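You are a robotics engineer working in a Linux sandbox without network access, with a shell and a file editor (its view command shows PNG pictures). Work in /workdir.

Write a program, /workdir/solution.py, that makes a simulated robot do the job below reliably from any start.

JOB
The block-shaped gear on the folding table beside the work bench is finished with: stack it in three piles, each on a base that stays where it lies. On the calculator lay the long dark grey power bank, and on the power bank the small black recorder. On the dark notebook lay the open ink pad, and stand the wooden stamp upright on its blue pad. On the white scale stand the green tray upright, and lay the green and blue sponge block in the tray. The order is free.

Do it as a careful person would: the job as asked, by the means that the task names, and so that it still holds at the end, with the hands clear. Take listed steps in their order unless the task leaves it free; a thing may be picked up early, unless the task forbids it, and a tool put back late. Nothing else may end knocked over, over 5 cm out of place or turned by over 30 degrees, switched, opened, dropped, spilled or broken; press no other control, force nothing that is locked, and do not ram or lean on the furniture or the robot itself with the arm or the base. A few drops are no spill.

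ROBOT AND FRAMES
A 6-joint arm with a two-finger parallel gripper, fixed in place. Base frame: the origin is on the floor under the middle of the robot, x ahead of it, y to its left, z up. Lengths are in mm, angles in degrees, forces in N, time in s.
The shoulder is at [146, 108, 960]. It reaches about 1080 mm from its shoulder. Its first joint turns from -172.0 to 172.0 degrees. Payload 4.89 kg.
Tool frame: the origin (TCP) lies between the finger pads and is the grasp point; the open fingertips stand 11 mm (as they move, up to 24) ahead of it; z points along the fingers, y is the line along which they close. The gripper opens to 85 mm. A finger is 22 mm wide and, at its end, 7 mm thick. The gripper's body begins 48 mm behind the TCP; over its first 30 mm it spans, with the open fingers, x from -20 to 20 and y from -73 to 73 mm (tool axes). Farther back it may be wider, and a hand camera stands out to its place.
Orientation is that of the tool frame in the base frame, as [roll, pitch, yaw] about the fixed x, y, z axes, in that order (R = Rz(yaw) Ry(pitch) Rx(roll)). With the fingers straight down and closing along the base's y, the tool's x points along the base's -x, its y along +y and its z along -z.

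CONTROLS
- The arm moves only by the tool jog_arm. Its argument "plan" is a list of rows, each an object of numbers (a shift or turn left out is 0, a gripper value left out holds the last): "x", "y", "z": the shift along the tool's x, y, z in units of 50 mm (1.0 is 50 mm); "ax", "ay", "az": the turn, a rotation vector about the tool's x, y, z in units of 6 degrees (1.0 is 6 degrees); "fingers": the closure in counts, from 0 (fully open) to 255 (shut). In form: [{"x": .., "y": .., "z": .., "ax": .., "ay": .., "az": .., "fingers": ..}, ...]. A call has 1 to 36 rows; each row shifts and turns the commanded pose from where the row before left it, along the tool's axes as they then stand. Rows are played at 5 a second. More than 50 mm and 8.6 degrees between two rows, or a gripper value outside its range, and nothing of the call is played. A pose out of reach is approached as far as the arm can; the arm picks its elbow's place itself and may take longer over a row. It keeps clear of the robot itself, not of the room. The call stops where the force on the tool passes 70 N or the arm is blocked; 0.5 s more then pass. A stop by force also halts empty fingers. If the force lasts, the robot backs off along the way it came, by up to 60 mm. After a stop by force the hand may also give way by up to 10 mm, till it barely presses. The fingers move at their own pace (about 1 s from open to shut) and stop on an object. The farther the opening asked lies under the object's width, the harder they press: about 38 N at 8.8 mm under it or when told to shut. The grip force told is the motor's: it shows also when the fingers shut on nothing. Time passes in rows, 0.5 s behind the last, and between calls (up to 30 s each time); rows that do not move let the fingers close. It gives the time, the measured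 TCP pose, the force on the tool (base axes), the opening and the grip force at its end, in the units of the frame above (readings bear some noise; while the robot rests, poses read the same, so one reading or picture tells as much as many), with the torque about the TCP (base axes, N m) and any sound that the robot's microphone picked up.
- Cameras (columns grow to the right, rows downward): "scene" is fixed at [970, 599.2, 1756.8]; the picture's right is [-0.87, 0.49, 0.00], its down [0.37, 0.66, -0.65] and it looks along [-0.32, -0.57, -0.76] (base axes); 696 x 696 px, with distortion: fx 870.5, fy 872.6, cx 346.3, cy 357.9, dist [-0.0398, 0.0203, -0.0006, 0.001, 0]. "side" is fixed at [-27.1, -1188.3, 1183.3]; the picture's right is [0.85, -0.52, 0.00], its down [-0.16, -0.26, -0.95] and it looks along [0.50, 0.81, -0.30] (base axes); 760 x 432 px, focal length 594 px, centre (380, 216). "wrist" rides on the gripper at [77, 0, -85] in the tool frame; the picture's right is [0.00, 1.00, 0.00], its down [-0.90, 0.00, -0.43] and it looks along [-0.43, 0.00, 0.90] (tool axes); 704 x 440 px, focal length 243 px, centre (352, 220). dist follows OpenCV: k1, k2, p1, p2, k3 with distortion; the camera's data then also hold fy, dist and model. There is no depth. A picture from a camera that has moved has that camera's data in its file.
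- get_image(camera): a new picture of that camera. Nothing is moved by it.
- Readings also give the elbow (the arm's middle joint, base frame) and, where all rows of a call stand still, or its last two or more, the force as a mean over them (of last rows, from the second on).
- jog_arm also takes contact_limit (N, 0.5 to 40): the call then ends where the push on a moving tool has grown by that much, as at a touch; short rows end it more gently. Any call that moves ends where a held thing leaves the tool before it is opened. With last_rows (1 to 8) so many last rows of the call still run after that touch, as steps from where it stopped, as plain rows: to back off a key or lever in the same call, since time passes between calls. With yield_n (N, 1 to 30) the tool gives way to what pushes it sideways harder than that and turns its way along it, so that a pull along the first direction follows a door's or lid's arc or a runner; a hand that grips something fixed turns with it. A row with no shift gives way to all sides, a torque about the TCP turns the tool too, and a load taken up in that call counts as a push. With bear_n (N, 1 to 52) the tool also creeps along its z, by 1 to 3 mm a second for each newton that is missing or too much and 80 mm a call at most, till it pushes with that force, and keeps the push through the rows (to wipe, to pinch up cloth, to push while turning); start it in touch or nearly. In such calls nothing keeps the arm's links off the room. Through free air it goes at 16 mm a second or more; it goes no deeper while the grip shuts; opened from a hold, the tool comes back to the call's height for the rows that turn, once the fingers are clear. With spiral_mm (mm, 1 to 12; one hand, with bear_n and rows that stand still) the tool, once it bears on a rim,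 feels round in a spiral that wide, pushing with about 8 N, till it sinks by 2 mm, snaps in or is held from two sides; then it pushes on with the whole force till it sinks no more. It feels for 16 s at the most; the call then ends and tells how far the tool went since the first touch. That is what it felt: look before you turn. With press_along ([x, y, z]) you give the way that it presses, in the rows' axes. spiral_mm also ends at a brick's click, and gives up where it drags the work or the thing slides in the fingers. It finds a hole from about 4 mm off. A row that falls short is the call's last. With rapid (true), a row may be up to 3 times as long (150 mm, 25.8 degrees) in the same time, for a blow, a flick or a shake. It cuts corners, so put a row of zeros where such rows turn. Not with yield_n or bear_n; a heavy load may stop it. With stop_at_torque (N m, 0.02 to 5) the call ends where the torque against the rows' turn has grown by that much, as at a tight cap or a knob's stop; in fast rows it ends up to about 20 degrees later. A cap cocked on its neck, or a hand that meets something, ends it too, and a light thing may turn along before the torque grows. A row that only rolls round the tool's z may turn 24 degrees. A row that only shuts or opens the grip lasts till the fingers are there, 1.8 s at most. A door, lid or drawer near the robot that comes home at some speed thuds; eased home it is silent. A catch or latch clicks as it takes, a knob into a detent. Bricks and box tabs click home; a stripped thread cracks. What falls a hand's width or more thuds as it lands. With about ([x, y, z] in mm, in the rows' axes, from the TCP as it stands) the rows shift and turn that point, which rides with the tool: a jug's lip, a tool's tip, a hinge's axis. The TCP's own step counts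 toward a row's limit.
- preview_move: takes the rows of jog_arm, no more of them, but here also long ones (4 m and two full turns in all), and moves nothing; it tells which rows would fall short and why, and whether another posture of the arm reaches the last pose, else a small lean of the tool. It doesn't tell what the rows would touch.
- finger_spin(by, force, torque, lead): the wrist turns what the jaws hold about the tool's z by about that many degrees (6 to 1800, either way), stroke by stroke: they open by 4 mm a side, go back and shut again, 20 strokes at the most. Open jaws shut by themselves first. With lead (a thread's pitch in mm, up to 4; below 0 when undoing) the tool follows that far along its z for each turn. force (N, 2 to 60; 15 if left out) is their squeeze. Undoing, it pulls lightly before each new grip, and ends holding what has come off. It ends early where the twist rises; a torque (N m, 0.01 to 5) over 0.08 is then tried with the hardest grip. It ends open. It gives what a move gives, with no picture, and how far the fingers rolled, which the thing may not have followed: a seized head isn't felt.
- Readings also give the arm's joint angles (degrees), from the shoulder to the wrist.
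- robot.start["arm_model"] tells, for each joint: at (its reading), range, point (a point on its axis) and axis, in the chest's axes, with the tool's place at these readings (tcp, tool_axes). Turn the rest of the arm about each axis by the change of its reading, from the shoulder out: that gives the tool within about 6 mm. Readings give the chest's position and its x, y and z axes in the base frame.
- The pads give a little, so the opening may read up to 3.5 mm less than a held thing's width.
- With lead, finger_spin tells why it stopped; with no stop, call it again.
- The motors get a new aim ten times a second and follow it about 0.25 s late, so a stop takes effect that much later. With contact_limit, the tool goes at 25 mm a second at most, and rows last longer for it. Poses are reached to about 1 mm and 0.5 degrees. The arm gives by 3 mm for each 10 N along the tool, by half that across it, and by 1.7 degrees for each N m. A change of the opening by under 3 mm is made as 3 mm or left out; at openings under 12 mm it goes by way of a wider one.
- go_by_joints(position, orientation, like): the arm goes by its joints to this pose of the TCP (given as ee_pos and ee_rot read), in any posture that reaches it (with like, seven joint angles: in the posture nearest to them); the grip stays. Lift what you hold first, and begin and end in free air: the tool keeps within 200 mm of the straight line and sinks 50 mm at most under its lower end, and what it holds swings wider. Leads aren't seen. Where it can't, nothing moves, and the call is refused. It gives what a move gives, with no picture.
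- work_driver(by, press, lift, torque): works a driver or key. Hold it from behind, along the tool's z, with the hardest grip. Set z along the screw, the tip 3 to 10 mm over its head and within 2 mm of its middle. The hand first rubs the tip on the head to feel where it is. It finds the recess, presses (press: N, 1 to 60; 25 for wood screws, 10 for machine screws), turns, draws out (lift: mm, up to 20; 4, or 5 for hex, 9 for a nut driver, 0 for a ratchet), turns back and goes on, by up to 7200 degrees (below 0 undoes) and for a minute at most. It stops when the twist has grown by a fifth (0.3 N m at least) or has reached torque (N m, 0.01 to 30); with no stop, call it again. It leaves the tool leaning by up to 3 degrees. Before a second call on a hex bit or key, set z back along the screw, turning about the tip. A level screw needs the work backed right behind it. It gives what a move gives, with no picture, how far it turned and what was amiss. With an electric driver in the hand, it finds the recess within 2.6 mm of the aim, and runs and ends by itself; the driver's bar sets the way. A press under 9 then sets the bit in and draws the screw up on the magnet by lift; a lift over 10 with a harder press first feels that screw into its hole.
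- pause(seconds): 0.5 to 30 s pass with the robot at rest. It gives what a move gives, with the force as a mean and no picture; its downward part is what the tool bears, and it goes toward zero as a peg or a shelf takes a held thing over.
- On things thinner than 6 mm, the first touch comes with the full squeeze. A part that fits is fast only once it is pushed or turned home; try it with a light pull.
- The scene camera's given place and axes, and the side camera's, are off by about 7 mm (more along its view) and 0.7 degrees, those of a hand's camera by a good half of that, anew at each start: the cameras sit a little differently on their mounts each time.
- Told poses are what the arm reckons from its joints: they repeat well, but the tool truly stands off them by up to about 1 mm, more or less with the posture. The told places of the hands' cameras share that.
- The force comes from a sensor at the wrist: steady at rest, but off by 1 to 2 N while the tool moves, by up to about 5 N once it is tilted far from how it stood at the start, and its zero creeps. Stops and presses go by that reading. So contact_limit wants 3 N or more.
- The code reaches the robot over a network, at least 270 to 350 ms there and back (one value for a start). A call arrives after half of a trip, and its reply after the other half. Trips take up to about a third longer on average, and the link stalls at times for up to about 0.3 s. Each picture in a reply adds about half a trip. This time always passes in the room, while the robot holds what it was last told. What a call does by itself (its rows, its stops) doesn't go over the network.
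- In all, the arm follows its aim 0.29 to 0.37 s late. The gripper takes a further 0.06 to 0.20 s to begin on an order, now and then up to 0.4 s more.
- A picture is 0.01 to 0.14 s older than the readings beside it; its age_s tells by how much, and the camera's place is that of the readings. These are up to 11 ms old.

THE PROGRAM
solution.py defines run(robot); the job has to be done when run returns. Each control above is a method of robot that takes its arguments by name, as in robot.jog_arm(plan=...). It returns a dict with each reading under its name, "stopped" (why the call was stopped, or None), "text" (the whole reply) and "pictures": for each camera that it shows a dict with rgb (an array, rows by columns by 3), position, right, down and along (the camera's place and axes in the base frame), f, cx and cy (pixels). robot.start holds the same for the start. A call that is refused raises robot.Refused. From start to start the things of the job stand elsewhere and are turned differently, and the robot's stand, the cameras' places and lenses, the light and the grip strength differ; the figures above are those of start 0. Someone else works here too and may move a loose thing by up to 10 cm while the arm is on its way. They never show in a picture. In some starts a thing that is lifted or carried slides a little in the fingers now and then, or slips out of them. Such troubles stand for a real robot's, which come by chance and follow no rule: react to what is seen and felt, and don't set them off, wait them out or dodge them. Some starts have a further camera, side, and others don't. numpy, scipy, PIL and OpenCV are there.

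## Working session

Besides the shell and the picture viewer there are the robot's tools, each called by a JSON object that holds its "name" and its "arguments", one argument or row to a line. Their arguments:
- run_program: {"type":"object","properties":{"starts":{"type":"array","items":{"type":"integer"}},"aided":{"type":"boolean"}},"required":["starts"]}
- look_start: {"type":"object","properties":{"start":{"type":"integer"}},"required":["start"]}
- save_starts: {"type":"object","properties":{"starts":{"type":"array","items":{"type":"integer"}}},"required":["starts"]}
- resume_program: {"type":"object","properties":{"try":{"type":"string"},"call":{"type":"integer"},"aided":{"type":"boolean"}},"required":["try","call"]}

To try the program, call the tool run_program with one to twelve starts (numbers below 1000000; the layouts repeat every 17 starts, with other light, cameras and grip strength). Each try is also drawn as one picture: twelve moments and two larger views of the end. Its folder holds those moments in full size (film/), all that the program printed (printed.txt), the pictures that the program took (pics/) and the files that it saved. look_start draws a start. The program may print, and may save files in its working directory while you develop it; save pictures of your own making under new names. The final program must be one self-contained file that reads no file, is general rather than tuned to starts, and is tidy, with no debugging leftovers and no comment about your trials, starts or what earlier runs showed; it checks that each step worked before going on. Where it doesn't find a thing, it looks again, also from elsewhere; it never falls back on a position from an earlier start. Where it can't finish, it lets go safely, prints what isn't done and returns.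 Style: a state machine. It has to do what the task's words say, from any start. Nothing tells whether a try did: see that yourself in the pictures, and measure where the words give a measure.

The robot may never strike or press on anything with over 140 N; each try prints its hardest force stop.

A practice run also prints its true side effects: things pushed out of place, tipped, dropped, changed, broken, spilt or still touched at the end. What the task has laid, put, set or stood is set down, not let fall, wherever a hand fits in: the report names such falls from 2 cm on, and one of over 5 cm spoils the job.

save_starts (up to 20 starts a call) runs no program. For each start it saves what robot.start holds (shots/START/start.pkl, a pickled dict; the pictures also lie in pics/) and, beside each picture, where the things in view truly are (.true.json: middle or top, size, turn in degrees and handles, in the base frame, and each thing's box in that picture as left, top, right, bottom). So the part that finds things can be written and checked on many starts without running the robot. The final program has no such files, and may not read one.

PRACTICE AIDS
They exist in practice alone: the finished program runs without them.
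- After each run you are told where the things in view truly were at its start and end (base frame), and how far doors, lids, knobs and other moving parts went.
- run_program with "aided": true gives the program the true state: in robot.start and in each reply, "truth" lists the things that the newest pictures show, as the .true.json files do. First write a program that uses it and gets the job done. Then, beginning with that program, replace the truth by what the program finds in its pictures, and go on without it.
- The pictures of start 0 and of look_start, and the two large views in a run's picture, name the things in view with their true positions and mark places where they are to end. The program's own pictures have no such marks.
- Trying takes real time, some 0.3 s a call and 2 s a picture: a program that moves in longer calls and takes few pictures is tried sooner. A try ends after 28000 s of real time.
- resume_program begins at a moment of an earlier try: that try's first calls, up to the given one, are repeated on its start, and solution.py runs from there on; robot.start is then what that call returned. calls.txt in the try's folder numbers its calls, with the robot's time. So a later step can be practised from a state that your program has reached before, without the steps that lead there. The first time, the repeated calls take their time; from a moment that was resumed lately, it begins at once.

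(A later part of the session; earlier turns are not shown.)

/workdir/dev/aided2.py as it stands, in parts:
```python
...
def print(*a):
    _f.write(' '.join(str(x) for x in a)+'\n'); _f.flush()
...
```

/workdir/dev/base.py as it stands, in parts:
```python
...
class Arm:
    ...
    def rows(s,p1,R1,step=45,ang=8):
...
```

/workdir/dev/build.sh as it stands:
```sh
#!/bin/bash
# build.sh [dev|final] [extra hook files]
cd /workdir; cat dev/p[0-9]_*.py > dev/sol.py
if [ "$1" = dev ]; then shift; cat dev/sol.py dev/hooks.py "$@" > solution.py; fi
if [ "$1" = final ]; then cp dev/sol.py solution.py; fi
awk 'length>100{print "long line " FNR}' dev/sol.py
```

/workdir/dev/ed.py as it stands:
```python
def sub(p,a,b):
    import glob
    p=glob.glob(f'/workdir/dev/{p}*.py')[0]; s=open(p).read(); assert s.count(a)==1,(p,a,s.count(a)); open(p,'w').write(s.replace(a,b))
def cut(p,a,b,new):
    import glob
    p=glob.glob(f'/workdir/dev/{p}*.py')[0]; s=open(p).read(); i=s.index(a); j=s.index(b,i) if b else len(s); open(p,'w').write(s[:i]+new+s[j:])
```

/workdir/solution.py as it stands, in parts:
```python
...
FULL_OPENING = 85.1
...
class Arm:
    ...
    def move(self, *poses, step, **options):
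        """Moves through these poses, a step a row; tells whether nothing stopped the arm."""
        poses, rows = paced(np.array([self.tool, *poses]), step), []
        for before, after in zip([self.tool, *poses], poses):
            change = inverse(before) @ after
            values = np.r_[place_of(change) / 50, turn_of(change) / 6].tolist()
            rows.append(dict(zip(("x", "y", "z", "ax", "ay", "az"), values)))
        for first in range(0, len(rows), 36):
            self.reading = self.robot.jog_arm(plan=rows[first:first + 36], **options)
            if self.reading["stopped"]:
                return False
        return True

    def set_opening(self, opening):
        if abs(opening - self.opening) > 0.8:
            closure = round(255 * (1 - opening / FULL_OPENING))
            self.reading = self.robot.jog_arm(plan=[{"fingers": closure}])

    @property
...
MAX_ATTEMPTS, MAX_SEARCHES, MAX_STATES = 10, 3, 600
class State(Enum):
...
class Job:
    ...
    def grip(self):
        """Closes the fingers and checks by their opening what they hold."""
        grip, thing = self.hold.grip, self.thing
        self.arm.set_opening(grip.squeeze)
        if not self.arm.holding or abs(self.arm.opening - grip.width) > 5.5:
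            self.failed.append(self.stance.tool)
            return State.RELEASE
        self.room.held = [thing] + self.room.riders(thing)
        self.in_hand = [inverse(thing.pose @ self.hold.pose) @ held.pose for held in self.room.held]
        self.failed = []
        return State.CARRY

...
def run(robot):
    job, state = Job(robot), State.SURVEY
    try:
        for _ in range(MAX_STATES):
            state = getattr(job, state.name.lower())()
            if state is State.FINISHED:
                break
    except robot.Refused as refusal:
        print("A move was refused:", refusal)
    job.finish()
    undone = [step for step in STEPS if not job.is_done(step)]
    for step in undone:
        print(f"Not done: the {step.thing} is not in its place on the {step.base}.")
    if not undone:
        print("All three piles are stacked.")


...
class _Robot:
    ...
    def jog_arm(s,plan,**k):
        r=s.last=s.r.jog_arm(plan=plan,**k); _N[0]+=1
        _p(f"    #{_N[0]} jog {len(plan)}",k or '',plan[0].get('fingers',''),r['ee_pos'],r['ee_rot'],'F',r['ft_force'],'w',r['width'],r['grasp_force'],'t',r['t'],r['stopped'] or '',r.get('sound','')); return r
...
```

```bash
cd /workdir; cat dev/p3_vision.py; cat dev/hooks.py; cat dev/ev.sh dev/lg.sh
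```

```text
# ---------------------------------------------------------------- pictures

Rim = namedtuple("Rim", "points pixels normals colours alike")


def classify(rgb):
    """How well each pixel fits each colour, from 0 to 1, in the order of the colours."""
    smooth = cv2.GaussianBlur(rgb.astype(np.float32) / 255, (0, 0), 0.8)
    hsv = cv2.cvtColor(smooth, cv2.COLOR_RGB2HSV)
    hue, sat, val = cv2.split(hsv)
    hue = np.where(hue > 320, hue - 360, hue)

    def band(a, b, c, d):
        return np.minimum(ramp(hue, a, b), ramp(hue, d, c))

    yellow = band(30, 36, 58, 68) * ramp(sat, 0.28, 0.42) * ramp(val, 0.2, 0.35)
    green = band(70, 95, 175, 195) * ramp(sat, 0.12, 0.25) * ramp(val, 0.08, 0.16)
    blue = band(195, 208, 235, 250) * ramp(sat, 0.3, 0.45) * ramp(val, 0.2, 0.35)
    slate = band(180, 200, 245, 270) * ramp(sat, 0.08, 0.22) * ramp(val, 0.12, 0.25)
    red = band(-30, -15, 8, 18) * ramp(sat, 0.2, 0.35) * ramp(val, 0.35, 0.5)
    white = ramp(sat, 0.38, 0.26) * ramp(val, 0.5, 0.75) * (1 - green)
    dark = ramp(sat * val, 0.28, 0.16) * ramp(val, 0.9, 0.6) * (1 - green) * (1 - blue)
    table = yellow * ramp(sat, 0.4, 0.5) > 0.5
    table_hue, table_sat, table_val = np.median(hsv[table], 0) if table.any() else (44, 0.6, 0.8)
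    wood = (ramp(table_hue - hue - 7 * sat / table_sat, -1, 3) * ramp(hue, -10, 10)
            * ramp(sat, 0.05, 0.14) * ramp(val, 0.2, 0.35))
    bright = val / table_val
    colours = (yellow * (1 - wood), dark, white, green * ramp(bright, 0.1, 0.6),
               green * ramp(bright, 0.9, 0.65), blue, slate, red, wood)
    return np.array(colours, np.float32)


def sample(image, pixels):
    """The image's values at these pixels, an array of rows by columns by 2."""
    return cv2.remap(image, pixels.astype(np.float32), None, cv2.INTER_LINEAR)


def label_at(labels, pixels):
    index = np.rint(np.clip(pixels, 0, np.array(labels.shape[::-1]) - 1)).astype(int)
    return labels[index[..., 1], index[..., 0]]


class View:
    """A picture with its camera's pose and the colours of its pixels."""

    def __init__(self, picture, mount=np.eye(4), tool=None, opening=FULL_OPENING):
        told = rigid(picture["position"])
        axes = np.stack([picture[name] for name in ("right", "down", "along")], 1)
        told[:3, :3] = Rotation.from_matrix(axes).as_matrix()
        self.camera = told @ mount
        self.to_camera, self.eye = inverse(self.camera), place_of(self.camera)
        self.focus = np.array([picture["f"], picture.get("fy", picture["f"])])
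        self.middle = np.array([picture["cx"], picture["cy"]]) - 0.5
        rgb = np.asarray(picture["rgb"])
        self.colours = classify(rgb)
        lab = cv2.cvtColor(rgb.astype(np.float32) / 255, cv2.COLOR_RGB2Lab)
        self.lab = cv2.GaussianBlur(lab, (0, 0), 0.7)
        self.blank = np.full(rgb.shape[:2], HIDDEN, np.uint8)
        self.blank[2:-2, 2:-2] = DARK
        if tool is not None:
            self.paint(self.blank, pad_shapes(opening) + linkage_shapes(opening), tool, HIDDEN)

    def project(self, points):
        local = apply(self.to_camera, points)
        return local[..., :2] / np.maximum(local[..., 2:], 1) * self.focus + self.middle

    def pixels_for(self, millimetres, pose):
        """How many pixels that length spans at this pose, but no fewer than edges need."""
        return max(2.5, millimetres * self.focus[0] / length(place_of(pose) - self.eye))

    def in_front(self, points):
        """Corners of what remains of a convex body once all behind the lens is cut off."""
        depth = apply(self.to_camera, points)[:, 2:] - 10
        ahead = depth[:, 0] > 0
        share = depth[ahead, None] / (depth[ahead, None] - depth[~ahead])
        cuts = points[ahead, None] * (1 - share) + points[~ahead] * share
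        return np.vstack([points[ahead], cuts.reshape(-1, 3)])

    def paint(self, labels, parts, pose, colour=None):
        """Draws the parts into a picture of labels; what is hidden gets a small margin."""
        for part in parts:
            points = self.in_front(apply(pose, part.points))
            if len(points):
                polygon = cv2.convexHull(np.rint(self.project(points)).astype(np.int32))
                cv2.fillConvexPoly(labels, polygon, part.colour if colour is None else colour)
                if colour == HIDDEN:
                    cv2.polylines(labels, [polygon], True, HIDDEN, 5)

    def contour(self, corners):
        """A convex body's outline: its polygon, and points and normals all along it."""
        pixels = self.project(corners)
        hull = cv2.convexHull(pixels.astype(np.float32), returnPoints=False)[:, 0]
        following = np.roll(hull, -1)
        sides = pixels[following] - pixels[hull]
        spans = length(sides) + 1e-6
        ends = np.cumsum(spans)
        along = np.linspace(0, ends[-1], int(np.clip(ends[-1] / 4, 8, 160)), False)
        side = np.searchsorted(ends, along, "right")
        share = ((ends[side] - along) / spans[side])[:, None]
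        points = corners[hull[side]] * share + corners[following[side]] * (1 - share)
        return pixels[hull], points, unit(sides[side][:, ::-1] * [1, -1])

    def rim(self, parts, pose, backdrop):
        """The points of the shape's outline that should show, and their share of all."""
        facing = unit(self.eye - place_of(pose)) @ pose[:3, 2] > 0.3
        parts = [part for part in parts if part.kind == SOLID or part.kind == MARK and facing]
        contours = [self.contour(apply(pose, part.points)) for part in parts]
        body_colours = [part.colour for part in parts if part.kind == SOLID]
        pieces = []
        for part, (own, points, normals) in zip(parts, contours):
            pixels, free = self.project(points), np.ones(len(points), bool)
            for other, (polygon, _, _) in zip(parts, contours):
                if polygon is not own and part.kind == other.kind == SOLID:
                    free &= ~inside(polygon, pixels + 1.5 * normals)
            colours = np.zeros((len(points), len(self.colours)), bool)
            colours[:, body_colours if part.kind == SOLID else part.colour] = True
            alike = np.isin(label_at(backdrop, pixels + 2 * normals), body_colours)
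            alike &= part.kind == SOLID
            pieces.append([column[free] for column in (points, pixels, normals, colours, alike)])
        whole = Rim(*map(np.concatenate, zip(*pieces)))
        shown = label_at(backdrop, whole.pixels) != HIDDEN
        return Rim(*(column[shown] for column in whole)), shown.mean()

    def edges(self, rim, span):
        """The best edge within span pixels across each point of the rim: (offset, strength)."""
        steps = np.arange(-round(span) - 3, round(span) + 3.5, 0.5)
        lines = rim.pixels[:, None] + steps[:, None] * rim.normals[:, None]
        lab = sample(self.lab, lines)
        fits = np.zeros(lines.shape[:2], np.float32)
        for colour in np.flatnonzero(rim.colours.any(0)):
            fits = np.maximum(fits, sample(self.colours[colour], lines) * rim.colours[:, [colour]])
        contrast = length(lab[:, 7:-3] - lab[:, 3:-7])
        peak = np.zeros(contrast.shape, bool)
        middle = contrast[:, 1:-1]
        peak[:, 1:-1] = (middle >= contrast[:, :-2]) & (middle > contrast[:, 2:])
        inner, outer = fits[:, :-10], abs(fits[:, 10:] - rim.alike[:, None])
        strength = peak * contrast / (contrast + 6) * (0.3 + 0.7 * inner) * (1 - 0.6 * outer)
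        offsets = steps[5:-5]
        best = np.argmax(strength * np.exp(-0.5 * (offsets / span) ** 2), 1)
        best, rows = np.clip(best, 1, len(offsets) - 2), np.arange(len(best))
        before, at, after = (contrast[rows, best + k] for k in (-1, 0, 1))
        between = np.clip((after - before) / (2 * (2 * at - before - after) + 1e-6), -1, 1)
        return offsets[best] + between / 2, strength[rows, best]


# ---------------------------------------------------------------- fitting shapes

# A sight is a view with its backdrop: the colours expected behind the thing that is sought.
Sight = namedtuple("Sight", "view backdrop")

# How far a fit may shift along and turn about each axis of the base frame.
FLAT = np.array([20, 20, 1e-3, 1e-3, 1e-3, 15])
LOOSE = np.array([20, 20, 10, 10, 10, 15])
UNTURNED = np.array([5, 5, 5, 1e-3, 1e-3, 1e-3])

WIDE, NARROW = (18, 12, 8, 5), (8, 5, 3, 2, 1)


def fit(parts, pose, sights, freedom, spans):
    """Moves the pose till the shape's outline lies on edges, sought in narrowing spans."""
    moved = np.zeros(6)
    for span in spans:
        slopes, offsets, strengths = [np.zeros((0, 6))], [[]], [[]]
        for view, backdrop in sights:
            rim, _ = view.rim(parts, pose, backdrop)
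            if len(rim.points):
                shifts = view.project(rim.points[:, None] + np.eye(3)) - rim.pixels[:, None]
                across = (shifts * rim.normals[:, None]).sum(2)
                turning = np.radians(np.cross(rim.points - place_of(pose), across))
                offset, strength = view.edges(rim, view.pixels_for(span, pose))
                slopes.append(np.c_[across, turning])
                offsets.append(offset)
                strengths.append(strength)
        slopes, offsets, strengths = map(np.concatenate, (slopes, offsets, strengths))
        step, scale = np.zeros(6), sights[0].view.pixels_for(span, pose)
        for _ in range(4):
            weighted = slopes.T * strengths / (1 + ((offsets - slopes @ step) / scale) ** 2)
            step = np.linalg.solve(weighted @ slopes + np.diag(freedom ** -2.0),
                                   weighted @ offsets - moved * freedom ** -2.0)
            scale = max(scale / 2, 0.7)
        pose = shifted(turned(pose, step[3:], place_of(pose)), step[:3])
        moved += step
    return pose


def support(parts, pose, sights):
    """How well edges bear the pose out, from 0 to 1, and the best share of it in sight."""
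    found, sought, best_share = 0.0, 3.0, 0.0
    for view, backdrop in sights:
        rim, share = view.rim(parts, pose, backdrop)
        if len(rim.points):
            span = view.pixels_for(1.5, pose)
            offsets, strength = view.edges(rim, 1.5 * span)
            weights = np.where(rim.alike, 0.25, 1)
            found += weights @ (strength * np.exp(-0.5 * (offsets / span) ** 2))
            sought += weights.sum()
            best_share = max(best_share, share)
    return found / sought, best_share


def measure_mount(pictures, tool):
    """The hand camera's shift on its mount, from where it sees the open finger pads."""
    brightest = np.max([picture["rgb"] for picture in pictures], 0)
    view = View({**pictures[0], "rgb": brightest})
    view.colours[DARK] = ramp(view.lab[..., 0], 60, 35)
    seen_at = tool
    for spans in ((10, 7, 5, 3), (2, 1, 1)):
        backdrop = np.full_like(view.blank, YELLOW)
        view.paint(backdrop, linkage_shapes(FULL_OPENING), seen_at, HIDDEN)
        seen_at = fit(pad_shapes(FULL_OPENING), seen_at, [Sight(view, backdrop)], UNTURNED, spans)
    return view.to_camera @ tool @ inverse(seen_at) @ view.camera


def overhead(sights, flat, z, colour):
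    """A colour's map on a level grid: positive where it is seen and not accounted for."""
    points = np.dstack([flat, np.full(flat.shape[:2], z)])
    total, weights = 0.0, 1e-4
    for view, backdrop in sights:
        pixels = view.project(points)
        behind = label_at(backdrop, pixels)
        weight = (behind != HIDDEN) * unit(view.eye - points)[..., 2] ** 6
        value = sample(view.colours[colour], pixels) - 0.4
        total += weight * np.where(behind == colour, np.minimum(value, 0), value)
        weights += weight
    return (total / weights).astype(np.float32)


def stencils(parts, pose, cell):
    """Weights for each colour of the shape as seen from above, with a negative ring round it."""
    half = int(length(apply(pose, corners_of(parts))[:, :2]).max() / cell) + 5
    labels = np.full((2 * half + 1,) * 2, HIDDEN, np.uint8)
    drawn = [part for part in parts if part.kind == SOLID or part.kind == MARK and pose[2, 2] > 0.9]
    for part in sorted(drawn, key=lambda part: (part.kind, apply(pose, part.points)[:, 2].max())):
        polygon = np.rint(apply(pose, part.points)[:, :2] / cell * 0.95 + half).astype(np.int32)
        cv2.fillConvexPoly(labels, cv2.convexHull(polygon), part.colour)
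    body = (labels != HIDDEN).astype(np.uint8)
    ring = cv2.dilate(body, np.ones((7, 7))) - cv2.dilate(body, np.ones((3, 3)))
    areas = Counter(labels[labels != HIDDEN].tolist())
    weights = {colour: (labels == colour) / np.sqrt(area * body.sum())
               for colour, area in areas.items()}
    weights[max(areas, key=areas.get)] -= 0.7 * ring / ring.sum()
    return weights


def likely_poses(parts, rest, sights, flat, level, allowed):
    """Poses at which the colours match the shape best, lying that way up at that level."""
    cell = flat[0, 1, 0] - flat[0, 0, 0]
    corners = apply(rest, corners_of(parts))
    rest = shifted(rest, -(corners.min(0) + corners.max(0)) / 2)
    height = np.ptp(corners[:, 2])
    maps = {part.colour: overhead(sights, flat, level + min(height, 30), part.colour)
            for part in parts}
    lyings = [rigid(turn=yaw * UP) @ rest for yaw in range(0, 360, 12)]
    match = np.array([sum(cv2.filter2D(maps[colour], -1, weights, borderType=cv2.BORDER_CONSTANT)
                          for colour, weights in stencils(parts, lying, cell).items())
                      for lying in lyings])
    match[:, ~allowed] = -1
    poses = []
    for _ in range(4):
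        turn, row, column = np.unravel_index(match.argmax(), match.shape)
        poses.append(shifted(lyings[turn], (*flat[row, column], level + height / 2)))
        for near in np.arange(turn - 2, turn + 3) % len(lyings):
            match[near, length(flat - flat[row, column]) < 25] = -1
    return poses




# ---------------------------------------------------------------- practice logging
import time as _time, json as _json, pickle as _pickle, traceback as _tb
_f=open('out.txt','w'); _T={}; _J=[]; _N=[0,0]; _log=open('log.jsonl','w')
_NAMES={'calculator':'calculator','notebook':'notebook','power bank':'power bank','recorder':'small recorder','ink pad':'ink pad','stamp':'rubber stamp','tray':'green parts tray','sponge':'sponge','scale':'kitchen scale pan_top'}
def _p(*a): _f.write(' '.join(str(x) for x in a)+'\n'); _f.flush()
def _r(v,n=1): return np.round(np.asarray(v,float),n).tolist()
def _err(th):
    t=_T.get(_NAMES.get(th.name))
    if th.pose is None: return 'nopose'
    s=f'at {_r(th.pose[:3,3],0)} tilt {tilt_of(th.pose):.0f}'
    if t is None: return s
    c=corners_of(th.parts); c=apply(th.pose,(c.min(0)+c.max(0))/2)
    if th.name=='scale': return s+f" err {_r(apply(th.pose,(0,18,18))-t['top'])}"
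    if th.name=='notebook': c=apply(th.pose,(0,0,6))
    y=np.degrees(np.arctan2(th.pose[1,0],th.pose[0,0]))-t.get('yaw',np.nan)
    return s+f" err {_r(c-t['centre'])} yaw {(y+90)%180-90:.1f} truetilt {t.get('tilt')}"
class _Robot:
    def __init__(s,r): s.r=r; s.start=r.start; s.Refused=r.Refused; s.last=r.start
    def jog_arm(s,plan,**k):
        r=s.last=s.r.jog_arm(plan=plan,**k); _N[0]+=1
        _p(f"    #{_N[0]} jog {len(plan)}",k or '',plan[0].get('fingers',''),r['ee_pos'],r['ee_rot'],'F',r['ft_force'],'w',r['width'],r['grasp_force'],'t',r['t'],r['stopped'] or '',r.get('sound','')); return r
    def get_image(s,camera):
        r=s.r.get_image(camera=camera); _N[0]+=1; _N[1]+=1
        for t in r.get('truth',[]):
            k=t['name']+('_top' if 'top' in t else '')
            if k in _T and 'centre' in t and k in _NAMES.values() and length(np.subtract(t['centre'],_T[k]['centre']))>4 and k not in [_NAMES[h.name] for h in _J[0].room.held]: _p('    CHANGE',k,_T[k]['centre'],'->',t['centre'],t.get('tilt'))
            _T[k]=t
        _p(f"    #{_N[0]} picture {_N[1]}")
        j=_J[0]
        for h in j.room.held: _p('      held',h.name,_err(h))
        _log.write(_json.dumps(dict(tag='x',cam=camera,truth=r.get('truth',[]),pos=s.last['ee_pos'],rot=s.last['ee_rot'],width=s.last['width'],t=s.last['t'],call=_N[0],held=[h.name for h in j.room.held],mount=None if j.mount is None else j.mount.tolist(),table=[j.room.table.pose.tolist(),j.room.table.half.tolist()],belief={n:[t.pose.tolist(),bool(t.missing),min(t.seen_from,9999)] for n,t in j.room.things.items() if t.pose is not None}))+'\n'); _log.flush()
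        return r
def _wrap(cls,name,after,before=None):
    old=getattr(cls,name)
    def new(*a,**k):
        if before: before(*a,**k)
        r=old(*a,**k); after(r,*a,**k); return r
    setattr(cls,name,new)
_S={}
_wrap(Room,'judge',lambda r,s,th,*a:_S.setdefault(th.name,[]).append(f'{r.support:.2f}/{r.share:.2f}'))
def _upd(r,s,view,focus=None):
    for n,v in _S.items():
        t=s.things[n]
        if len(v)>1 or t is focus: _p('      ','*' if t is focus else ' ',n,v[0],max(v[1:] or ['']),'MISSING' if t.missing else '',_err(t),f'from {t.seen_from:.0f}')
_wrap(Room,'update',_upd,lambda *a,**k:_S.clear())
_wrap(Room,'find',lambda r,s,th,views,near:_p('       find',th.name,near,len(views),f'{r:.2f}','MISSING' if th.missing else '',_err(th)))
_wrap(Planner,'taking',lambda r,s,th,*a:_p('       taking',th.name,r and (_r(r[0].pose[:3,3]),_r(s.arm.coordinates(r[1].tool)),r[1].opening)))
for _s in State:
    if _s is not State.FINISHED: _wrap(Job,_s.name.lower(),lambda *a:0,lambda j,_s=_s:_p(_s.name,j.thing and j.thing.name,j.step and j.step.base,f'cpu {_time.process_time():.0f}') if _s is not State.CHOOSE else 0)
_wrap(Job,'__init__',lambda r,j,*a:_J.append(j))
_run=run
def run(robot):
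    try: _run(_Robot(robot))
    except Exception: _p(_tb.format_exc()); raise
    j=_J[0]; _p('END',dict(j.attempts),dict(j.searches),_N,f'cpu {_time.process_time():.0f}'); print('END',dict(j.attempts),dict(j.searches),_N)
    for st in STEPS:
        a,b=j.things_of(st)
        if a.pose is not None and b.pose is not None: o=inverse(b.pose@st.seat)@a.pose; _p('  ',st.thing,j.is_done(st),f'slack {slack(st,o):.1f} tilt {tilt_of(o):.1f} dz {o[2,3]:.1f}',_err(a))
#!/bin/bash
# notable events of runs
for r in "$@"; do echo "== $r"; /workdir/dev/lg.sh $(basename $r) 400 | awk '/^[A-Z]/{st=$0} /left the|MISSING|Trace|Error|stopped.*blocked|passed|find .* True/{print "[" st "]" $0; next} /CHANGE/{ if(st!~/^LOCATE/) print "[" st "]" $0} /TOUCH/{ if(st!~/^SET_DOWN/) print "[" st "]" $0} /^(SURVEY|END)/{print}' | cut -c1-190; python3 - <<P
import re
for l in open('/workdir/runs/$(basename $r)/out.txt'):
    if re.match(r'^[A-Z]',l): st=l.split()[0]
    m=re.search(r'F \[(.*?)\]',l)
    if m and st in('LOCATE','APPROACH','SURVEY','INSPECT') and max(abs(float(x)) for x in m[1].split(','))>2.5: print('FORCE',st,l.strip()[:120])
P
done
#!/bin/bash
# brief log: states, focus looks, finds, stops, changes
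grep -E "^[A-Z]|\* |find |CHANGE|MISSING|stopped|picture|jog 1  [0-9]" /workdir/runs/$1/out.txt | sed -e 's/ cpu .*//; s/the force on the tool changed by as much as was asked.*/TOUCH/; s/truetilt/tt/; s/  */ /g; s/{.contact_limit.: \([0-9]\)}/c\1/; s/\.0\([],]\)/\1/g' | awk '/picture/{p=$NF;next}{if($1=="*")printf "p%s",p; print}' | cut -c1-${2:-170}
```

```bash
cd /workdir; ls runs | tail -20; grep -h -A1 "^GRIP sponge" runs/00[678]*/out.txt | grep jog | cut -c1-170; echo; grep -h -A1 "^GRIP" runs/00[678]*/out.txt | grep -v "^--" | paste - - | awk '{print $2,$3, $0}' | sed -E 's/GRIP.*w ([0-9.]+ [0-9.]+).*/ \1/' | sort | awk '{k=$1; a[k]=a[k]" "$(NF-1)"/"$NF} END{for(k in a) print k":"a[k]}'
```

```text
002_start0
003_start0
004_start0
005_start1
005_start2
005_start3
005_start4
005_start5
005_start6
006_start0
007_start10
007_start15
007_start2
007_start3
008_start11
008_start14
008_start4
008_start5
008_start7
008_start8
    #54 jog 1  117 [570.2, -368.0, 734.4] [-179.9, 0.0, 117.4] F [0.1, -0.1, 4.0] w 48.0 6.6 t 104.6  
    #69 jog 1  117 [587.1, -336.9, 739.0] [179.8, 0.2, 96.4] F [-0.3, 0.1, 3.4] w 48.3 5.3 t 123.1  
    #87 jog 1  117 [700.3, -320.1, 741.9] [-179.9, 0.4, 90.7] F [-0.2, -0.2, 4.2] w 48.3 5.6 t 154.8  
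    #105 jog 1  117 [699.0, -320.6, 742.1] [180.0, -0.6, 89.8] F [0.0, -0.3, 3.6] w 47.9 5.2 t 184.1  
    #123 jog 1  117 [700.0, -321.0, 742.6] [179.8, 0.5, 90.5] F [-0.3, 0.1, 3.9] w 47.9 5.5 t 214.7  
    #141 jog 1  117 [699.6, -321.2, 742.7] [-179.9, 0.2, 89.8] F [-0.3, -0.1, 3.8] w 47.9 5.7 t 244.6  
    #159 jog 1  117 [700.0, -320.6, 743.0] [179.9, 0.1, 91.0] F [-0.6, -0.1, 3.7] w 48.3 5.0 t 275.4  
    #177 jog 1  117 [700.5, -320.9, 742.2] [179.9, -0.1, 89.7] F [-0.4, -0.3, 3.8] w 47.9 5.6 t 306.2  
    #195 jog 1  117 [699.5, -321.2, 742.5] [180.0, -0.3, 90.0] F [-0.1, -0.5, 3.4] w 47.9 5.0 t 336.6  
    #213 jog 1  117 [700.6, -321.7, 742.6] [180.0, 0.5, 90.3] F [-0.5, -0.1, 3.5] w 47.9 5.1 t 367.1  
    #231 jog 1  117 [700.0, -321.3, 743.1] [-179.9, 0.0, 90.0] F [-0.2, -0.3, 3.4] w 48.3 4.4 t 397.8  
    #58 jog 1  117 [639.5, -249.4, 738.9] [-179.7, 0.0, 100.7] F [-0.1, 0.4, 3.3] w 48.0 4.9 t 110.8  
    #78 jog 1  117 [748.8, -275.4, 743.2] [179.9, -0.3, 91.1] F [-0.7, 0.3, 3.7] w 47.5 4.9 t 151.2  
    #96 jog 1  117 [750.7, -272.9, 743.2] [179.7, 0.1, 89.2] F [-0.5, -0.1, 3.0] w 48.0 4.4 t 181.2  
    #114 jog 1  117 [750.8, -274.1, 743.3] [179.5, -0.2, 89.8] F [-0.2, 0.0, 3.7] w 47.5 4.6 t 211.0  
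    #132 jog 1  117 [750.8, -273.7, 742.8] [180.0, 0.4, 88.8] F [-0.1, 0.1, 3.8] w 48.0 4.8 t 241.0  
    #150 jog 1  117 [751.5, -272.1, 743.7] [179.6, 0.3, 89.5] F [-0.1, 0.4, 3.5] w 47.5 5.2 t 269.5  
    #168 jog 1  117 [751.5, -272.4, 742.7] [-179.6, 0.1, 89.4] F [-0.1, 0.3, 3.5] w 48.0 5.3 t 298.0  
    #186 jog 1  117 [750.7, -273.2, 742.4] [180.0, 0.1, 90.3] F [0.3, 0.1, 2.8] w 47.5 5.1 t 327.4  
    #204 jog 1  117 [750.8, -274.2, 743.2] [-179.6, 0.1, 88.5] F [-0.3, 0.0, 3.3] w 48.0 5.0 t 356.8  
    #226 jog 1  117 [750.2, -269.8, 742.9] [179.9, 0.0, 89.6] F [-0.8, 0.5, 3.3] w 47.5 5.6 t 391.7  
    #81 jog 1  117 [628.8, -382.9, 734.5] [-179.7, 0.2, 90.8] F [-0.6, 0.1, 3.8] w 48.4 6.1 t 162.9  
    #101 jog 1  117 [751.6, -321.1, 742.3] [-179.8, 0.3, 90.6] F [-0.6, -0.2, 3.6] w 48.4 5.0 t 198.1  
    #190 jog 1  117 [752.5, -321.5, 738.7] [-179.9, 0.1, 90.7] F [-0.3, -0.4, 3.7] w 48.4 5.8 t 369.2  
    #81 jog 1  117 [532.3, -423.3, 735.3] [179.9, 0.0, 40.5] F [0.4, -0.1, 4.4] w 47.2 6.4 t 170.3  
    #54 jog 1  117 [580.9, -340.2, 735.1] [179.5, 0.1, 51.5] F [-0.1, 0.3, 6.0] w 42.1 9.8 t 111.5  
    #70 jog 1  117 [588.0, -331.0, 735.1] [179.9, 0.3, 52.1] F [0.2, 0.1, 4.1] w 46.8 7.0 t 141.9  
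    #56 jog 1  117 [547.2, -344.2, 734.0] [-179.9, 14.7, 91.4] F [-0.2, 1.4, 3.6] w 48.0 6.0 t 105.1  
    #59 jog 1  117 [599.0, -456.2, 734.3] [180.0, 15.3, 131.8] F [-1.2, 1.5, 2.1] w 48.4 6.1 t 115.2  
    #60 jog 1  117 [635.3, -280.1, 733.4] [179.7, 15.1, 96.8] F [0.1, -0.7, 5.2] w 48.1 6.6 t 116.1  
    #52 jog 1  117 [603.3, -397.2, 734.8] [-180.0, 14.7, 121.3] F [-1.4, 0.6, 4.2] w 48.1 6.4 t 107.1  

ink: 72.3/19.6 72.3/32.8 72.3/37.2 72.4/25.0 72.4/25.5 72.4/29.8 72.4/31.8 72.5/25.5 72.5/26.8 72.5/27.9 72.5/35.7 72.5/35.9 72.5/36.8
recorder: 59.8/23.0 60.0/26.9 60.0/28.1 60.0/30.6 60.0/33.6 60.0/33.9 60.0/34.4 60.1/18.1 60.1/24.9 60.1/25.0 60.1/30.6 60.1/34.5
power: 78.0/19.0 78.0/24.0 78.0/24.2 78.0/25.2 78.0/25.5 78.0/27.7 78.0/28.0 78.0/31.4 78.0/31.8 78.0/31.9 78.0/34.8 78.0/35.8 78.0/36.3 78.1/35.3
sponge: 42.1/9.8 46.8/7.0 47.2/6.4 47.5/4.6 47.5/4.9 47.5/5.1 47.5/5.2 47.5/5.6 47.9/5.0 47.9/5.1 47.9/5.2 47.9/5.5 47.9/5.6 47.9/5.7 48.0/4.4 48.0/4.8 48.0/4.9 48.0/5.0 48.0/5.3 48.0/6.0 48.0/6.6 48.1/6.4 48.1/6.6 48.3/4.4 48.3/5.0 48.3/5.3 48.3/5.6 48.4/5.0 48.4/5.8 48.4/6.1 48.4/6.1
tray: 2.7/22.0 2.7/33.4 2.8/20.9 2.8/24.5 2.8/25.5 2.8/29.0 2.9/14.5 2.9/28.5 2.9/32.2 2.9/32.3 2.9/32.4
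stamp: 28.0/24.3 28.1/27.1 28.1/29.6 28.1/30.7 28.1/31.0 28.3/18.1 28.3/21.9 28.3/28.7 28.4/26.1 28.5/23.1 28.5/31.9
```

```bash
cd /workdir/dev; python - <<'E'
from ed import *
sub('p7','abs(self.arm.opening - grip.width) > 5.5','self.arm.opening > grip.width + 5.5')
sub('p5','''        for first in range(0, len(rows), 36):
            self.reading = self.robot.jog_arm(plan=rows[first:first + 36], **options)
            if self.reading["stopped"]:
                return False
        return True
''','''        return all(self.jog(rows[first:first + 36], **options) for first in range(0, len(rows), 36))

    def jog(self, rows, **options):
        try:
            self.reading = self.robot.jog_arm(plan=rows, **options)
        except self.robot.Refused as refusal:
            print("A move was refused:", refusal)
            return False
        return not self.reading["stopped"]
''')
sub('p5','''            closure = round(255 * (1 - opening / FULL_OPENING))
            self.reading = self.robot.jog_arm(plan=[{"fingers": closure}])
''','''            self.jog([{"fingers": round(255 * (1 - opening / FULL_OPENING))}])
''')
sub('p7','''    try:
        for _ in range(MAX_STATES):
            state = getattr(job, state.name.lower())()
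            if state is State.FINISHED:
                break
    except robot.Refused as refusal:
        print("A move was refused:", refusal)
''','''    for _ in range(MAX_STATES):
        state = getattr(job, state.name.lower())()
        if state is State.FINISHED:
            break
''')
E
cd ..; bash dev/build.sh dev; wc solution.py
```

```text
 1492  7833 69310 solution.py
```

{"name": "run_program", "arguments": {
  "starts": [1,6,9,12,13,16,28],
  "aided": true
}}

```text
start 1: the program ran to its end; ended at 276 s after 137 calls; force stops 0; side effects: none; picture: runs/009_start1/film.png
truly, at the start (base frame, mm): power bank middle [590.0, 40.0, 714.0], turned 0.0 degrees; calculator middle [740.0, -50.0, 710.0], turned 0.0 degrees; small recorder middle [624.0, -123.0, 715.0], turned 134.0 degrees; ink pad middle [658.0, -415.0, 708.0], turned 94.0 degrees; notebook middle [932.0, 122.0, 706.0], turned 180.0 degrees; rubber stamp middle [523.0, 185.0, 734.0], turned 171.0 degrees; ink pad top [694.0, -412.0, 714.0], turned 94.0 degrees; green parts tray middle [750.0, -250.0, 717.0], turned -90.0 degrees; kitchen scale pan top [750.0, 188.0, 718.0], turned 0.0 degrees; sponge middle [589.0, -241.0, 716.0]; pass tray top [750.0, -250.0, 704.0], turned -90.0 degrees
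truly, at the end (base frame, mm): power bank middle [741.0, -51.0, 730.0], turned 0.0 degrees; calculator middle [740.0, -50.0, 710.0], turned 0.0 degrees; small recorder middle [741.0, -65.0, 758.0], turned 0.0 degrees; ink pad middle [914.0, 134.0, 721.0], turned 180.0 degrees; notebook middle [932.0, 122.0, 706.0], turned 180.0 degrees; rubber stamp middle [911.0, 176.0, 761.0], turned 180.0 degrees; ink pad top [915.0, 170.0, 727.0], turned 180.0 degrees; green parts tray middle [750.0, 187.0, 735.0], turned -91.0 degrees; kitchen scale pan top [750.0, 188.0, 718.0], turned 0.0 degrees; sponge middle [751.0, 187.0, 738.0]; pass tray top [750.0, 187.0, 722.0], turned -91.0 degrees; power bank key middle [766.0, 7.0, 748.0], slid to -0.0 (shut 0.0, open 2.0); desk fan vanes middle [946.0, -206.0, 965.0], turned to -0.0 degrees (shut 0.0, open 180.0); desk fan middle [939.0, -165.0, 899.0], turned 10.0 degrees; kitchen scale tare button middle [805.0, 84.0, 719.0], slid to -0.0 (shut 0.0, open 2.0); folding table middle [799.0, -201.0, 350.0], turned -84.0 degrees
truly, parts that move: desk fan vanes turns from 0 (shut) to 180 (open) degrees: -0 at the start, -0 to -0 on the way, -0 at the end; desk fan speed dial turns from 0 (shut) to 120 (open) degrees: 0 at the start, 0 to 0 on the way, 0 at the end; power bank key slides from 0 (shut) to 2 (open) mm: -0 at the start, -0 to -0 on the way, -0 at the end; kitchen scale tare button slides from 0 (shut) to 2 (open) mm: -0 at the start, -0 to -0 on the way, -0 at the end
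All three piles are stacked.
END {'power bank': 1, 'recorder': 1, 'sponge': 1, 'ink pad': 1, 'stamp': 1, 'tray': 1} {} [137, 40]

start 6: the program ran to its end; ended at 376 s after 190 calls; force stops 0; side effects: none; picture: runs/009_start6/film.png
truly, at the start (base frame, mm): power bank middle [574.0, -20.0, 714.0], turned 19.0 degrees; calculator middle [740.0, -100.0, 710.0], turned 0.0 degrees; small recorder middle [605.0, -204.0, 715.0], turned -64.0 degrees; ink pad middle [675.0, -517.0, 708.0], turned -20.0 degrees; notebook middle [950.0, 100.0, 706.0], turned -90.0 degrees; rubber stamp middle [565.0, 202.0, 734.0], turned 59.0 degrees; ink pad top [663.0, -551.0, 714.0], turned -20.0 degrees; green parts tray middle [750.0, -300.0, 717.0], turned -90.0 degrees; kitchen scale pan top [750.0, 138.0, 718.0], turned 0.0 degrees; sponge middle [625.0, -353.0, 716.0]; pass tray top [750.0, -300.0, 704.0], turned -90.0 degrees
truly, at the end (base frame, mm): power bank middle [741.0, -98.0, 730.0], turned 0.0 degrees; calculator middle [740.0, -100.0, 710.0], turned 0.0 degrees; small recorder middle [740.0, -113.0, 758.0], turned 0.0 degrees; ink pad middle [953.0, 96.0, 721.0], turned -89.0 degrees; notebook middle [950.0, 100.0, 706.0], turned -90.0 degrees; rubber stamp middle [917.0, 96.0, 761.0], turned 89.0 degrees; ink pad top [917.0, 96.0, 727.0], turned -89.0 degrees; green parts tray middle [751.0, 138.0, 735.0], turned -90.0 degrees; kitchen scale pan top [750.0, 138.0, 718.0], turned 0.0 degrees; sponge middle [748.0, 143.0, 738.0]; pass tray top [751.0, 138.0, 722.0], turned -90.0 degrees; power bank key middle [766.0, -40.0, 748.0], slid to -0.0 (shut 0.0, open 2.0); desk fan vanes middle [946.0, -256.0, 965.0], turned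 to 0.0 degrees (shut 0.0, open 180.0); desk fan middle [939.0, -215.0, 899.0], turned 10.0 degrees; kitchen scale tare button middle [805.0, 34.0, 719.0], slid to -0.0 (shut 0.0, open 2.0); desk fan speed dial middle [951.0, -284.0, 747.0], turned to 0.0 degrees (shut 0.0, open 120.0)
truly, parts that move: desk fan vanes turns from 0 (shut) to 180 (open) degrees: -0 at the start, -0 to -0 on the way, 0 at the end; desk fan speed dial turns from 0 (shut) to 120 (open) degrees: 0 at the start, 0 to 0 on the way, 0 at the end; power bank key slides from 0 (shut) to 2 (open) mm: -0 at the start, -0 to -0 on the way, -0 at the end; kitchen scale tare button slides from 0 (shut) to 2 (open) mm: -0 at the start, -0 to -0 on the way, -0 at the end
All three piles are stacked.
END {'power bank': 3, 'recorder': 2, 'sponge': 1, 'ink pad': 1, 'stamp': 1, 'tray': 1} {} [190, 53]

start 9: the program ran to its end; ended at 291 s after 136 calls; force stops 0; side effects: none; picture: runs/009_start9/film.png
truly, at the start (base frame, mm): power bank middle [540.0, -60.0, 714.0], turned 0.0 degrees; calculator middle [690.0, -150.0, 710.0], turned 0.0 degrees; small recorder middle [540.0, -210.0, 715.0], turned 141.0 degrees; ink pad middle [589.0, -572.0, 708.0], turned 58.0 degrees; notebook middle [900.0, 50.0, 706.0], turned -90.0 degrees; rubber stamp middle [479.0, 150.0, 734.0], turned -78.0 degrees; ink pad top [620.0, -591.0, 714.0], turned 58.0 degrees; green parts tray middle [700.0, -350.0, 717.0], turned -90.0 degrees; kitchen scale pan top [700.0, 88.0, 718.0], turned 0.0 degrees; sponge middle [550.0, -328.0, 716.0]; pass tray top [700.0, -350.0, 704.0], turned -90.0 degrees; kitchen scale middle [700.0, 70.0, 709.0], turned 0.0 degrees; power bank key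 middle [565.0, -1.0, 728.0], slid to -0.0 (shut 0.0, open 2.0); kitchen scale tare button middle [755.0, -16.0, 719.0], slid to -0.0 (shut 0.0, open 2.0)
truly, at the end (base frame, mm): power bank middle [691.0, -149.0, 730.0], turned 0.0 degrees; calculator middle [690.0, -150.0, 710.0], turned 0.0 degrees; small recorder middle [691.0, -163.0, 758.0], turned -179.0 degrees; ink pad middle [900.0, 46.0, 721.0], turned -180.0 degrees; notebook middle [900.0, 50.0, 706.0], turned -90.0 degrees; rubber stamp middle [900.0, 81.0, 761.0], turned 1.0 degrees; ink pad top [900.0, 82.0, 727.0], turned -180.0 degrees; green parts tray middle [702.0, 87.0, 735.0], turned -90.0 degrees; kitchen scale pan top [700.0, 88.0, 718.0], turned 0.0 degrees; sponge middle [702.0, 87.0, 738.0]; pass tray top [702.0, 87.0, 722.0], turned -90.0 degrees; power bank key middle [715.0, -91.0, 748.0], slid to -0.0 (shut 0.0, open 2.0); desk fan vanes middle [896.0, -306.0, 965.0], turned to -0.0 degrees (shut 0.0, open 180.0); desk fan middle [889.0, -265.0, 899.0], turned 10.0 degrees; kitchen scale tare button middle [755.0, -16.0, 719.0], slid to -0.0 (shut 0.0, open 2.0); kitchen scale middle [700.0, 70.0, 709.0], turned 0.0 degrees
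truly, parts that move: power bank key slides from 0 (shut) to 2 (open) mm: -0 at the start, -0 to -0 on the way, -0 at the end; kitchen scale tare button slides from 0 (shut) to 2 (open) mm: -0 at the start, -0 to -0 on the way, -0 at the end; desk fan vanes turns from 0 (shut) to 180 (open) degrees: -0 at the start, -0 to -0 on the way, -0 at the end; desk fan speed dial turns from 0 (shut) to 120 (open) degrees: 0 at the start, 0 to 0 on the way, 0 at the end
All three piles are stacked.
END {'power bank': 1, 'recorder': 1, 'sponge': 1, 'ink pad': 1, 'stamp': 1, 'tray': 1} {} [136, 40]

start 12: the program ran to its end; ended at 295 s after 141 calls; force stops 0; side effects: none; picture: runs/009_start12/film.png
truly, at the start (base frame, mm): power bank middle [590.0, -10.0, 714.0], turned 0.0 degrees; calculator middle [740.0, -100.0, 710.0], turned 0.0 degrees; small recorder middle [605.0, -213.0, 715.0], turned -60.0 degrees; ink pad middle [667.0, -584.0, 708.0], turned -172.0 degrees; notebook middle [950.0, 100.0, 706.0], turned -90.0 degrees; rubber stamp middle [591.0, 134.0, 734.0], turned 56.0 degrees; ink pad top [662.0, -548.0, 714.0], turned -172.0 degrees; green parts tray middle [750.0, -300.0, 717.0], turned -90.0 degrees; kitchen scale pan top [750.0, 138.0, 718.0], turned 0.0 degrees; sponge middle [605.0, -355.0, 716.0]; pass tray top [750.0, -300.0, 704.0], turned -90.0 degrees; power bank key middle [615.0, 49.0, 728.0], slid to -0.0 (shut 0.0, open 2.0); kitchen scale middle [750.0, 120.0, 709.0], turned 0.0 degrees; kitchen scale tare button middle [805.0, 34.0, 719.0], slid to -0.0 (shut 0.0, open 2.0)
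truly, at the end (base frame, mm): power bank middle [741.0, -101.0, 730.0], turned 0.0 degrees; calculator middle [740.0, -100.0, 710.0], turned 0.0 degrees; small recorder middle [741.0, -114.0, 758.0], turned -180.0 degrees; ink pad middle [951.0, 97.0, 721.0], turned -90.0 degrees; notebook middle [950.0, 100.0, 706.0], turned -90.0 degrees; rubber stamp middle [912.0, 99.0, 761.0], turned 93.0 degrees; ink pad top [915.0, 97.0, 727.0], turned -90.0 degrees; green parts tray middle [752.0, 138.0, 735.0], turned -90.0 degrees; kitchen scale pan top [750.0, 138.0, 718.0], turned 0.0 degrees; sponge middle [752.0, 139.0, 738.0]; pass tray top [752.0, 138.0, 722.0], turned -90.0 degrees; desk fan vanes middle [946.0, -256.0, 965.0], turned to -0.0 degrees (shut 0.0, open 180.0); power bank key middle [766.0, -42.0, 748.0], slid to -0.0 (shut 0.0, open 2.0); desk fan middle [939.0, -215.0, 899.0], turned 10.0 degrees; kitchen scale tare button middle [805.0, 34.0, 719.0], slid to -0.0 (shut 0.0, open 2.0); desk fan speed dial middle [951.0, -284.0, 747.0], turned to 0.0 degrees (shut 0.0, open 120.0)
truly, parts that move: power bank key slides from 0 (shut) to 2 (open) mm: -0 at the start, -0 to -0 on the way, -0 at the end; kitchen scale tare button slides from 0 (shut) to 2 (open) mm: -0 at the start, -0 to -0 on the way, -0 at the end; desk fan vanes turns from 0 (shut) to 180 (open) degrees: -0 at the start, -0 to -0 on the way, -0 at the end; desk fan speed dial turns from 0 (shut) to 120 (open) degrees: 0 at the start, 0 to 0 on the way, 0 at the end
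All three piles are stacked.
END {'power bank': 1, 'recorder': 1, 'sponge': 1, 'ink pad': 1, 'stamp': 1, 'tray': 1} {} [141, 42]

start 13: the program ran to its end; ended at 295 s after 140 calls; force stops 0; side effects: none; picture: runs/009_start13/film.png
truly, at the start (base frame, mm): power bank middle [626.0, 1.0, 714.0], turned -87.0 degrees; calculator middle [790.0, -50.0, 710.0], turned 0.0 degrees; small recorder middle [650.0, -130.0, 715.0], turned -90.0 degrees; ink pad middle [729.0, -489.0, 708.0], turned -88.0 degrees; notebook middle [1000.0, 150.0, 706.0], turned -90.0 degrees; rubber stamp middle [567.0, 225.0, 734.0], turned 130.0 degrees; ink pad top [693.0, -490.0, 714.0], turned -88.0 degrees; green parts tray middle [800.0, -250.0, 717.0], turned -90.0 degrees; kitchen scale pan top [800.0, 188.0, 718.0], turned 0.0 degrees; sponge middle [635.0, -218.0, 716.0]; pass tray top [800.0, -250.0, 704.0], turned -90.0 degrees; power bank key middle [686.0, -21.0, 728.0], slid to -0.0 (shut 0.0, open 2.0); kitchen scale middle [800.0, 170.0, 709.0], turned 0.0 degrees; kitchen scale tare button middle [855.0, 84.0, 719.0], slid to -0.0 (shut 0.0, open 2.0)
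truly, at the end (base frame, mm): power bank middle [791.0, -51.0, 730.0], turned -180.0 degrees; calculator middle [790.0, -50.0, 710.0], turned 0.0 degrees; small recorder middle [792.0, -39.0, 760.0], turned -179.0 degrees; ink pad middle [974.0, 158.0, 721.0], turned -90.0 degrees; notebook middle [1000.0, 150.0, 706.0], turned -90.0 degrees; rubber stamp middle [940.0, 158.0, 761.0], turned 91.0 degrees; ink pad top [938.0, 158.0, 727.0], turned -90.0 degrees; green parts tray middle [800.0, 189.0, 735.0], turned -90.0 degrees; kitchen scale pan top [800.0, 188.0, 718.0], turned 0.0 degrees; sponge middle [800.0, 189.0, 738.0]; pass tray top [800.0, 189.0, 722.0], turned -90.0 degrees; power bank key middle [766.0, -110.0, 741.0], slid to -0.0 (shut 0.0, open 2.0); desk fan vanes middle [996.0, -206.0, 965.0], turned to -0.0 degrees (shut 0.0, open 180.0); desk fan middle [989.0, -165.0, 899.0], turned 10.0 degrees; kitchen scale tare button middle [855.0, 84.0, 719.0], slid to -0.0 (shut 0.0, open 2.0); kitchen scale middle [800.0, 170.0, 709.0], turned 0.0 degrees
truly, parts that move: power bank key slides from 0 (shut) to 2 (open) mm: -0 at the start, -0 to -0 on the way, -0 at the end; kitchen scale tare button slides from 0 (shut) to 2 (open) mm: -0 at the start, -0 to -0 on the way, -0 at the end; desk fan vanes turns from 0 (shut) to 180 (open) degrees: -0 at the start, -0 to -0 on the way, -0 at the end; desk fan speed dial turns from 0 (shut) to 120 (open) degrees: 0 at the start, 0 to 0 on the way, 0 at the end
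All three piles are stacked.
END {'power bank': 1, 'recorder': 1, 'sponge': 1, 'ink pad': 1, 'stamp': 1, 'tray': 1} {} [140, 41]

start 16: the program ran to its end; ended at 285 s after 136 calls; force stops 0; side effects: none; picture: runs/009_start16/film.png
truly, at the start (base frame, mm): power bank middle [566.0, -34.0, 714.0], turned -173.0 degrees; calculator middle [740.0, -100.0, 710.0], turned 0.0 degrees; small recorder middle [603.0, -194.0, 715.0], turned 24.0 degrees; ink pad middle [634.0, -533.0, 708.0], turned 63.0 degrees; notebook middle [950.0, 100.0, 706.0], turned -90.0 degrees; rubber stamp middle [587.0, 233.0, 734.0], turned 106.0 degrees; ink pad top [666.0, -550.0, 714.0], turned 63.0 degrees; green parts tray middle [750.0, -300.0, 717.0], turned -90.0 degrees; kitchen scale pan top [750.0, 138.0, 718.0], turned 0.0 degrees; sponge middle [629.0, -347.0, 716.0]; pass tray top [750.0, -300.0, 704.0], turned -90.0 degrees; power bank key middle [549.0, -96.0, 728.0], slid to -0.0 (shut 0.0, open 2.0)
truly, at the end (base frame, mm): power bank middle [741.0, -100.0, 730.0], turned -180.0 degrees; calculator middle [740.0, -100.0, 710.0], turned 0.0 degrees; small recorder middle [740.0, -90.0, 760.0], turned 0.0 degrees; ink pad middle [952.0, 98.0, 721.0], turned -90.0 degrees; notebook middle [950.0, 100.0, 706.0], turned -90.0 degrees; rubber stamp middle [918.0, 97.0, 761.0], turned 90.0 degrees; ink pad top [916.0, 98.0, 727.0], turned -90.0 degrees; green parts tray middle [752.0, 139.0, 735.0], turned -90.0 degrees; kitchen scale pan top [750.0, 138.0, 718.0], turned 0.0 degrees; sponge middle [752.0, 138.0, 738.0]; pass tray top [752.0, 139.0, 722.0], turned -90.0 degrees; power bank key middle [716.0, -159.0, 741.0], slid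 to -0.0 (shut 0.0, open 2.0); desk fan vanes middle [946.0, -256.0, 965.0], turned to -0.0 degrees (shut 0.0, open 180.0); desk fan middle [939.0, -215.0, 899.0], turned 10.0 degrees; kitchen scale tare button middle [805.0, 34.0, 719.0], slid to -0.0 (shut 0.0, open 2.0); desk fan speed dial middle [951.0, -284.0, 747.0], turned to 0.0 degrees (shut 0.0, open 120.0)
truly, parts that move: power bank key slides from 0 (shut) to 2 (open) mm: -0 at the start, -0 to -0 on the way, -0 at the end; desk fan vanes turns from 0 (shut) to 180 (open) degrees: -0 at the start, -0 to -0 on the way, -0 at the end; desk fan speed dial turns from 0 (shut) to 120 (open) degrees: 0 at the start, 0 to 0 on the way, 0 at the end; kitchen scale tare button slides from 0 (shut) to 2 (open) mm: -0 at the start, -0 to -0 on the way, -0 at the end
All three piles are stacked.
END {'power bank': 1, 'recorder': 1, 'sponge': 1, 'ink pad': 1, 'stamp': 1, 'tray': 1} {} [136, 40]

start 28: the program ran to its end; ended at 316 s after 151 calls; force stops 0; side effects: none; picture: runs/009_start28/film.png
truly, at the start (base frame, mm): power bank middle [657.0, 23.0, 714.0], turned 3.0 degrees; calculator middle [790.0, -50.0, 710.0], turned 0.0 degrees; small recorder middle [625.0, -129.0, 715.0], turned 178.0 degrees; ink pad middle [718.0, -518.0, 708.0], turned -2.0 degrees; notebook middle [1000.0, 150.0, 706.0], turned -90.0 degrees; rubber stamp middle [627.0, 250.0, 734.0], turned 92.0 degrees; ink pad top [716.0, -554.0, 714.0], turned -2.0 degrees; green parts tray middle [800.0, -250.0, 717.0], turned -90.0 degrees; kitchen scale pan top [800.0, 188.0, 718.0], turned 0.0 degrees; sponge middle [648.0, -319.0, 716.0]; pass tray top [800.0, -250.0, 704.0], turned -90.0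 degrees
truly, at the end (base frame, mm): power bank middle [791.0, -51.0, 730.0], turned 1.0 degrees; calculator middle [790.0, -50.0, 710.0], turned 0.0 degrees; small recorder middle [790.0, -65.0, 758.0], turned -179.0 degrees; ink pad middle [975.0, 146.0, 721.0], turned -90.0 degrees; notebook middle [1000.0, 150.0, 706.0], turned -90.0 degrees; rubber stamp middle [939.0, 145.0, 761.0], turned 90.0 degrees; ink pad top [939.0, 146.0, 727.0], turned -90.0 degrees; green parts tray middle [799.0, 189.0, 735.0], turned -89.0 degrees; kitchen scale pan top [800.0, 188.0, 718.0], turned 0.0 degrees; sponge middle [799.0, 188.0, 738.0]; pass tray top [799.0, 189.0, 722.0], turned -89.0 degrees; power bank key middle [815.0, 7.0, 748.0], slid to -0.0 (shut 0.0, open 2.0); desk fan vanes middle [996.0, -206.0, 965.0], turned to -0.0 degrees (shut 0.0, open 180.0); desk fan middle [989.0, -165.0, 899.0], turned 10.0 degrees; kitchen scale tare button middle [855.0, 84.0, 719.0], slid to -0.0 (shut 0.0, open 2.0); kitchen scale middle [800.0, 170.0, 709.0], turned 0.0 degrees
truly, parts that move: desk fan vanes turns from 0 (shut) to 180 (open) degrees: -0 at the start, -0 to -0 on the way, -0 at the end; desk fan speed dial turns from 0 (shut) to 120 (open) degrees: 0 at the start, 0 to 0 on the way, 0 at the end; power bank key slides from 0 (shut) to 2 (open) mm: -0 at the start, -0 to -0 on the way, -0 at the end; kitchen scale tare button slides from 0 (shut) to 2 (open) mm: -0 at the start, -0 to -0 on the way, -0 at the end
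All three piles are stacked.
END {'power bank': 1, 'recorder': 1, 'sponge': 1, 'ink pad': 2, 'stamp': 1, 'tray': 1} {} [151, 43]
```

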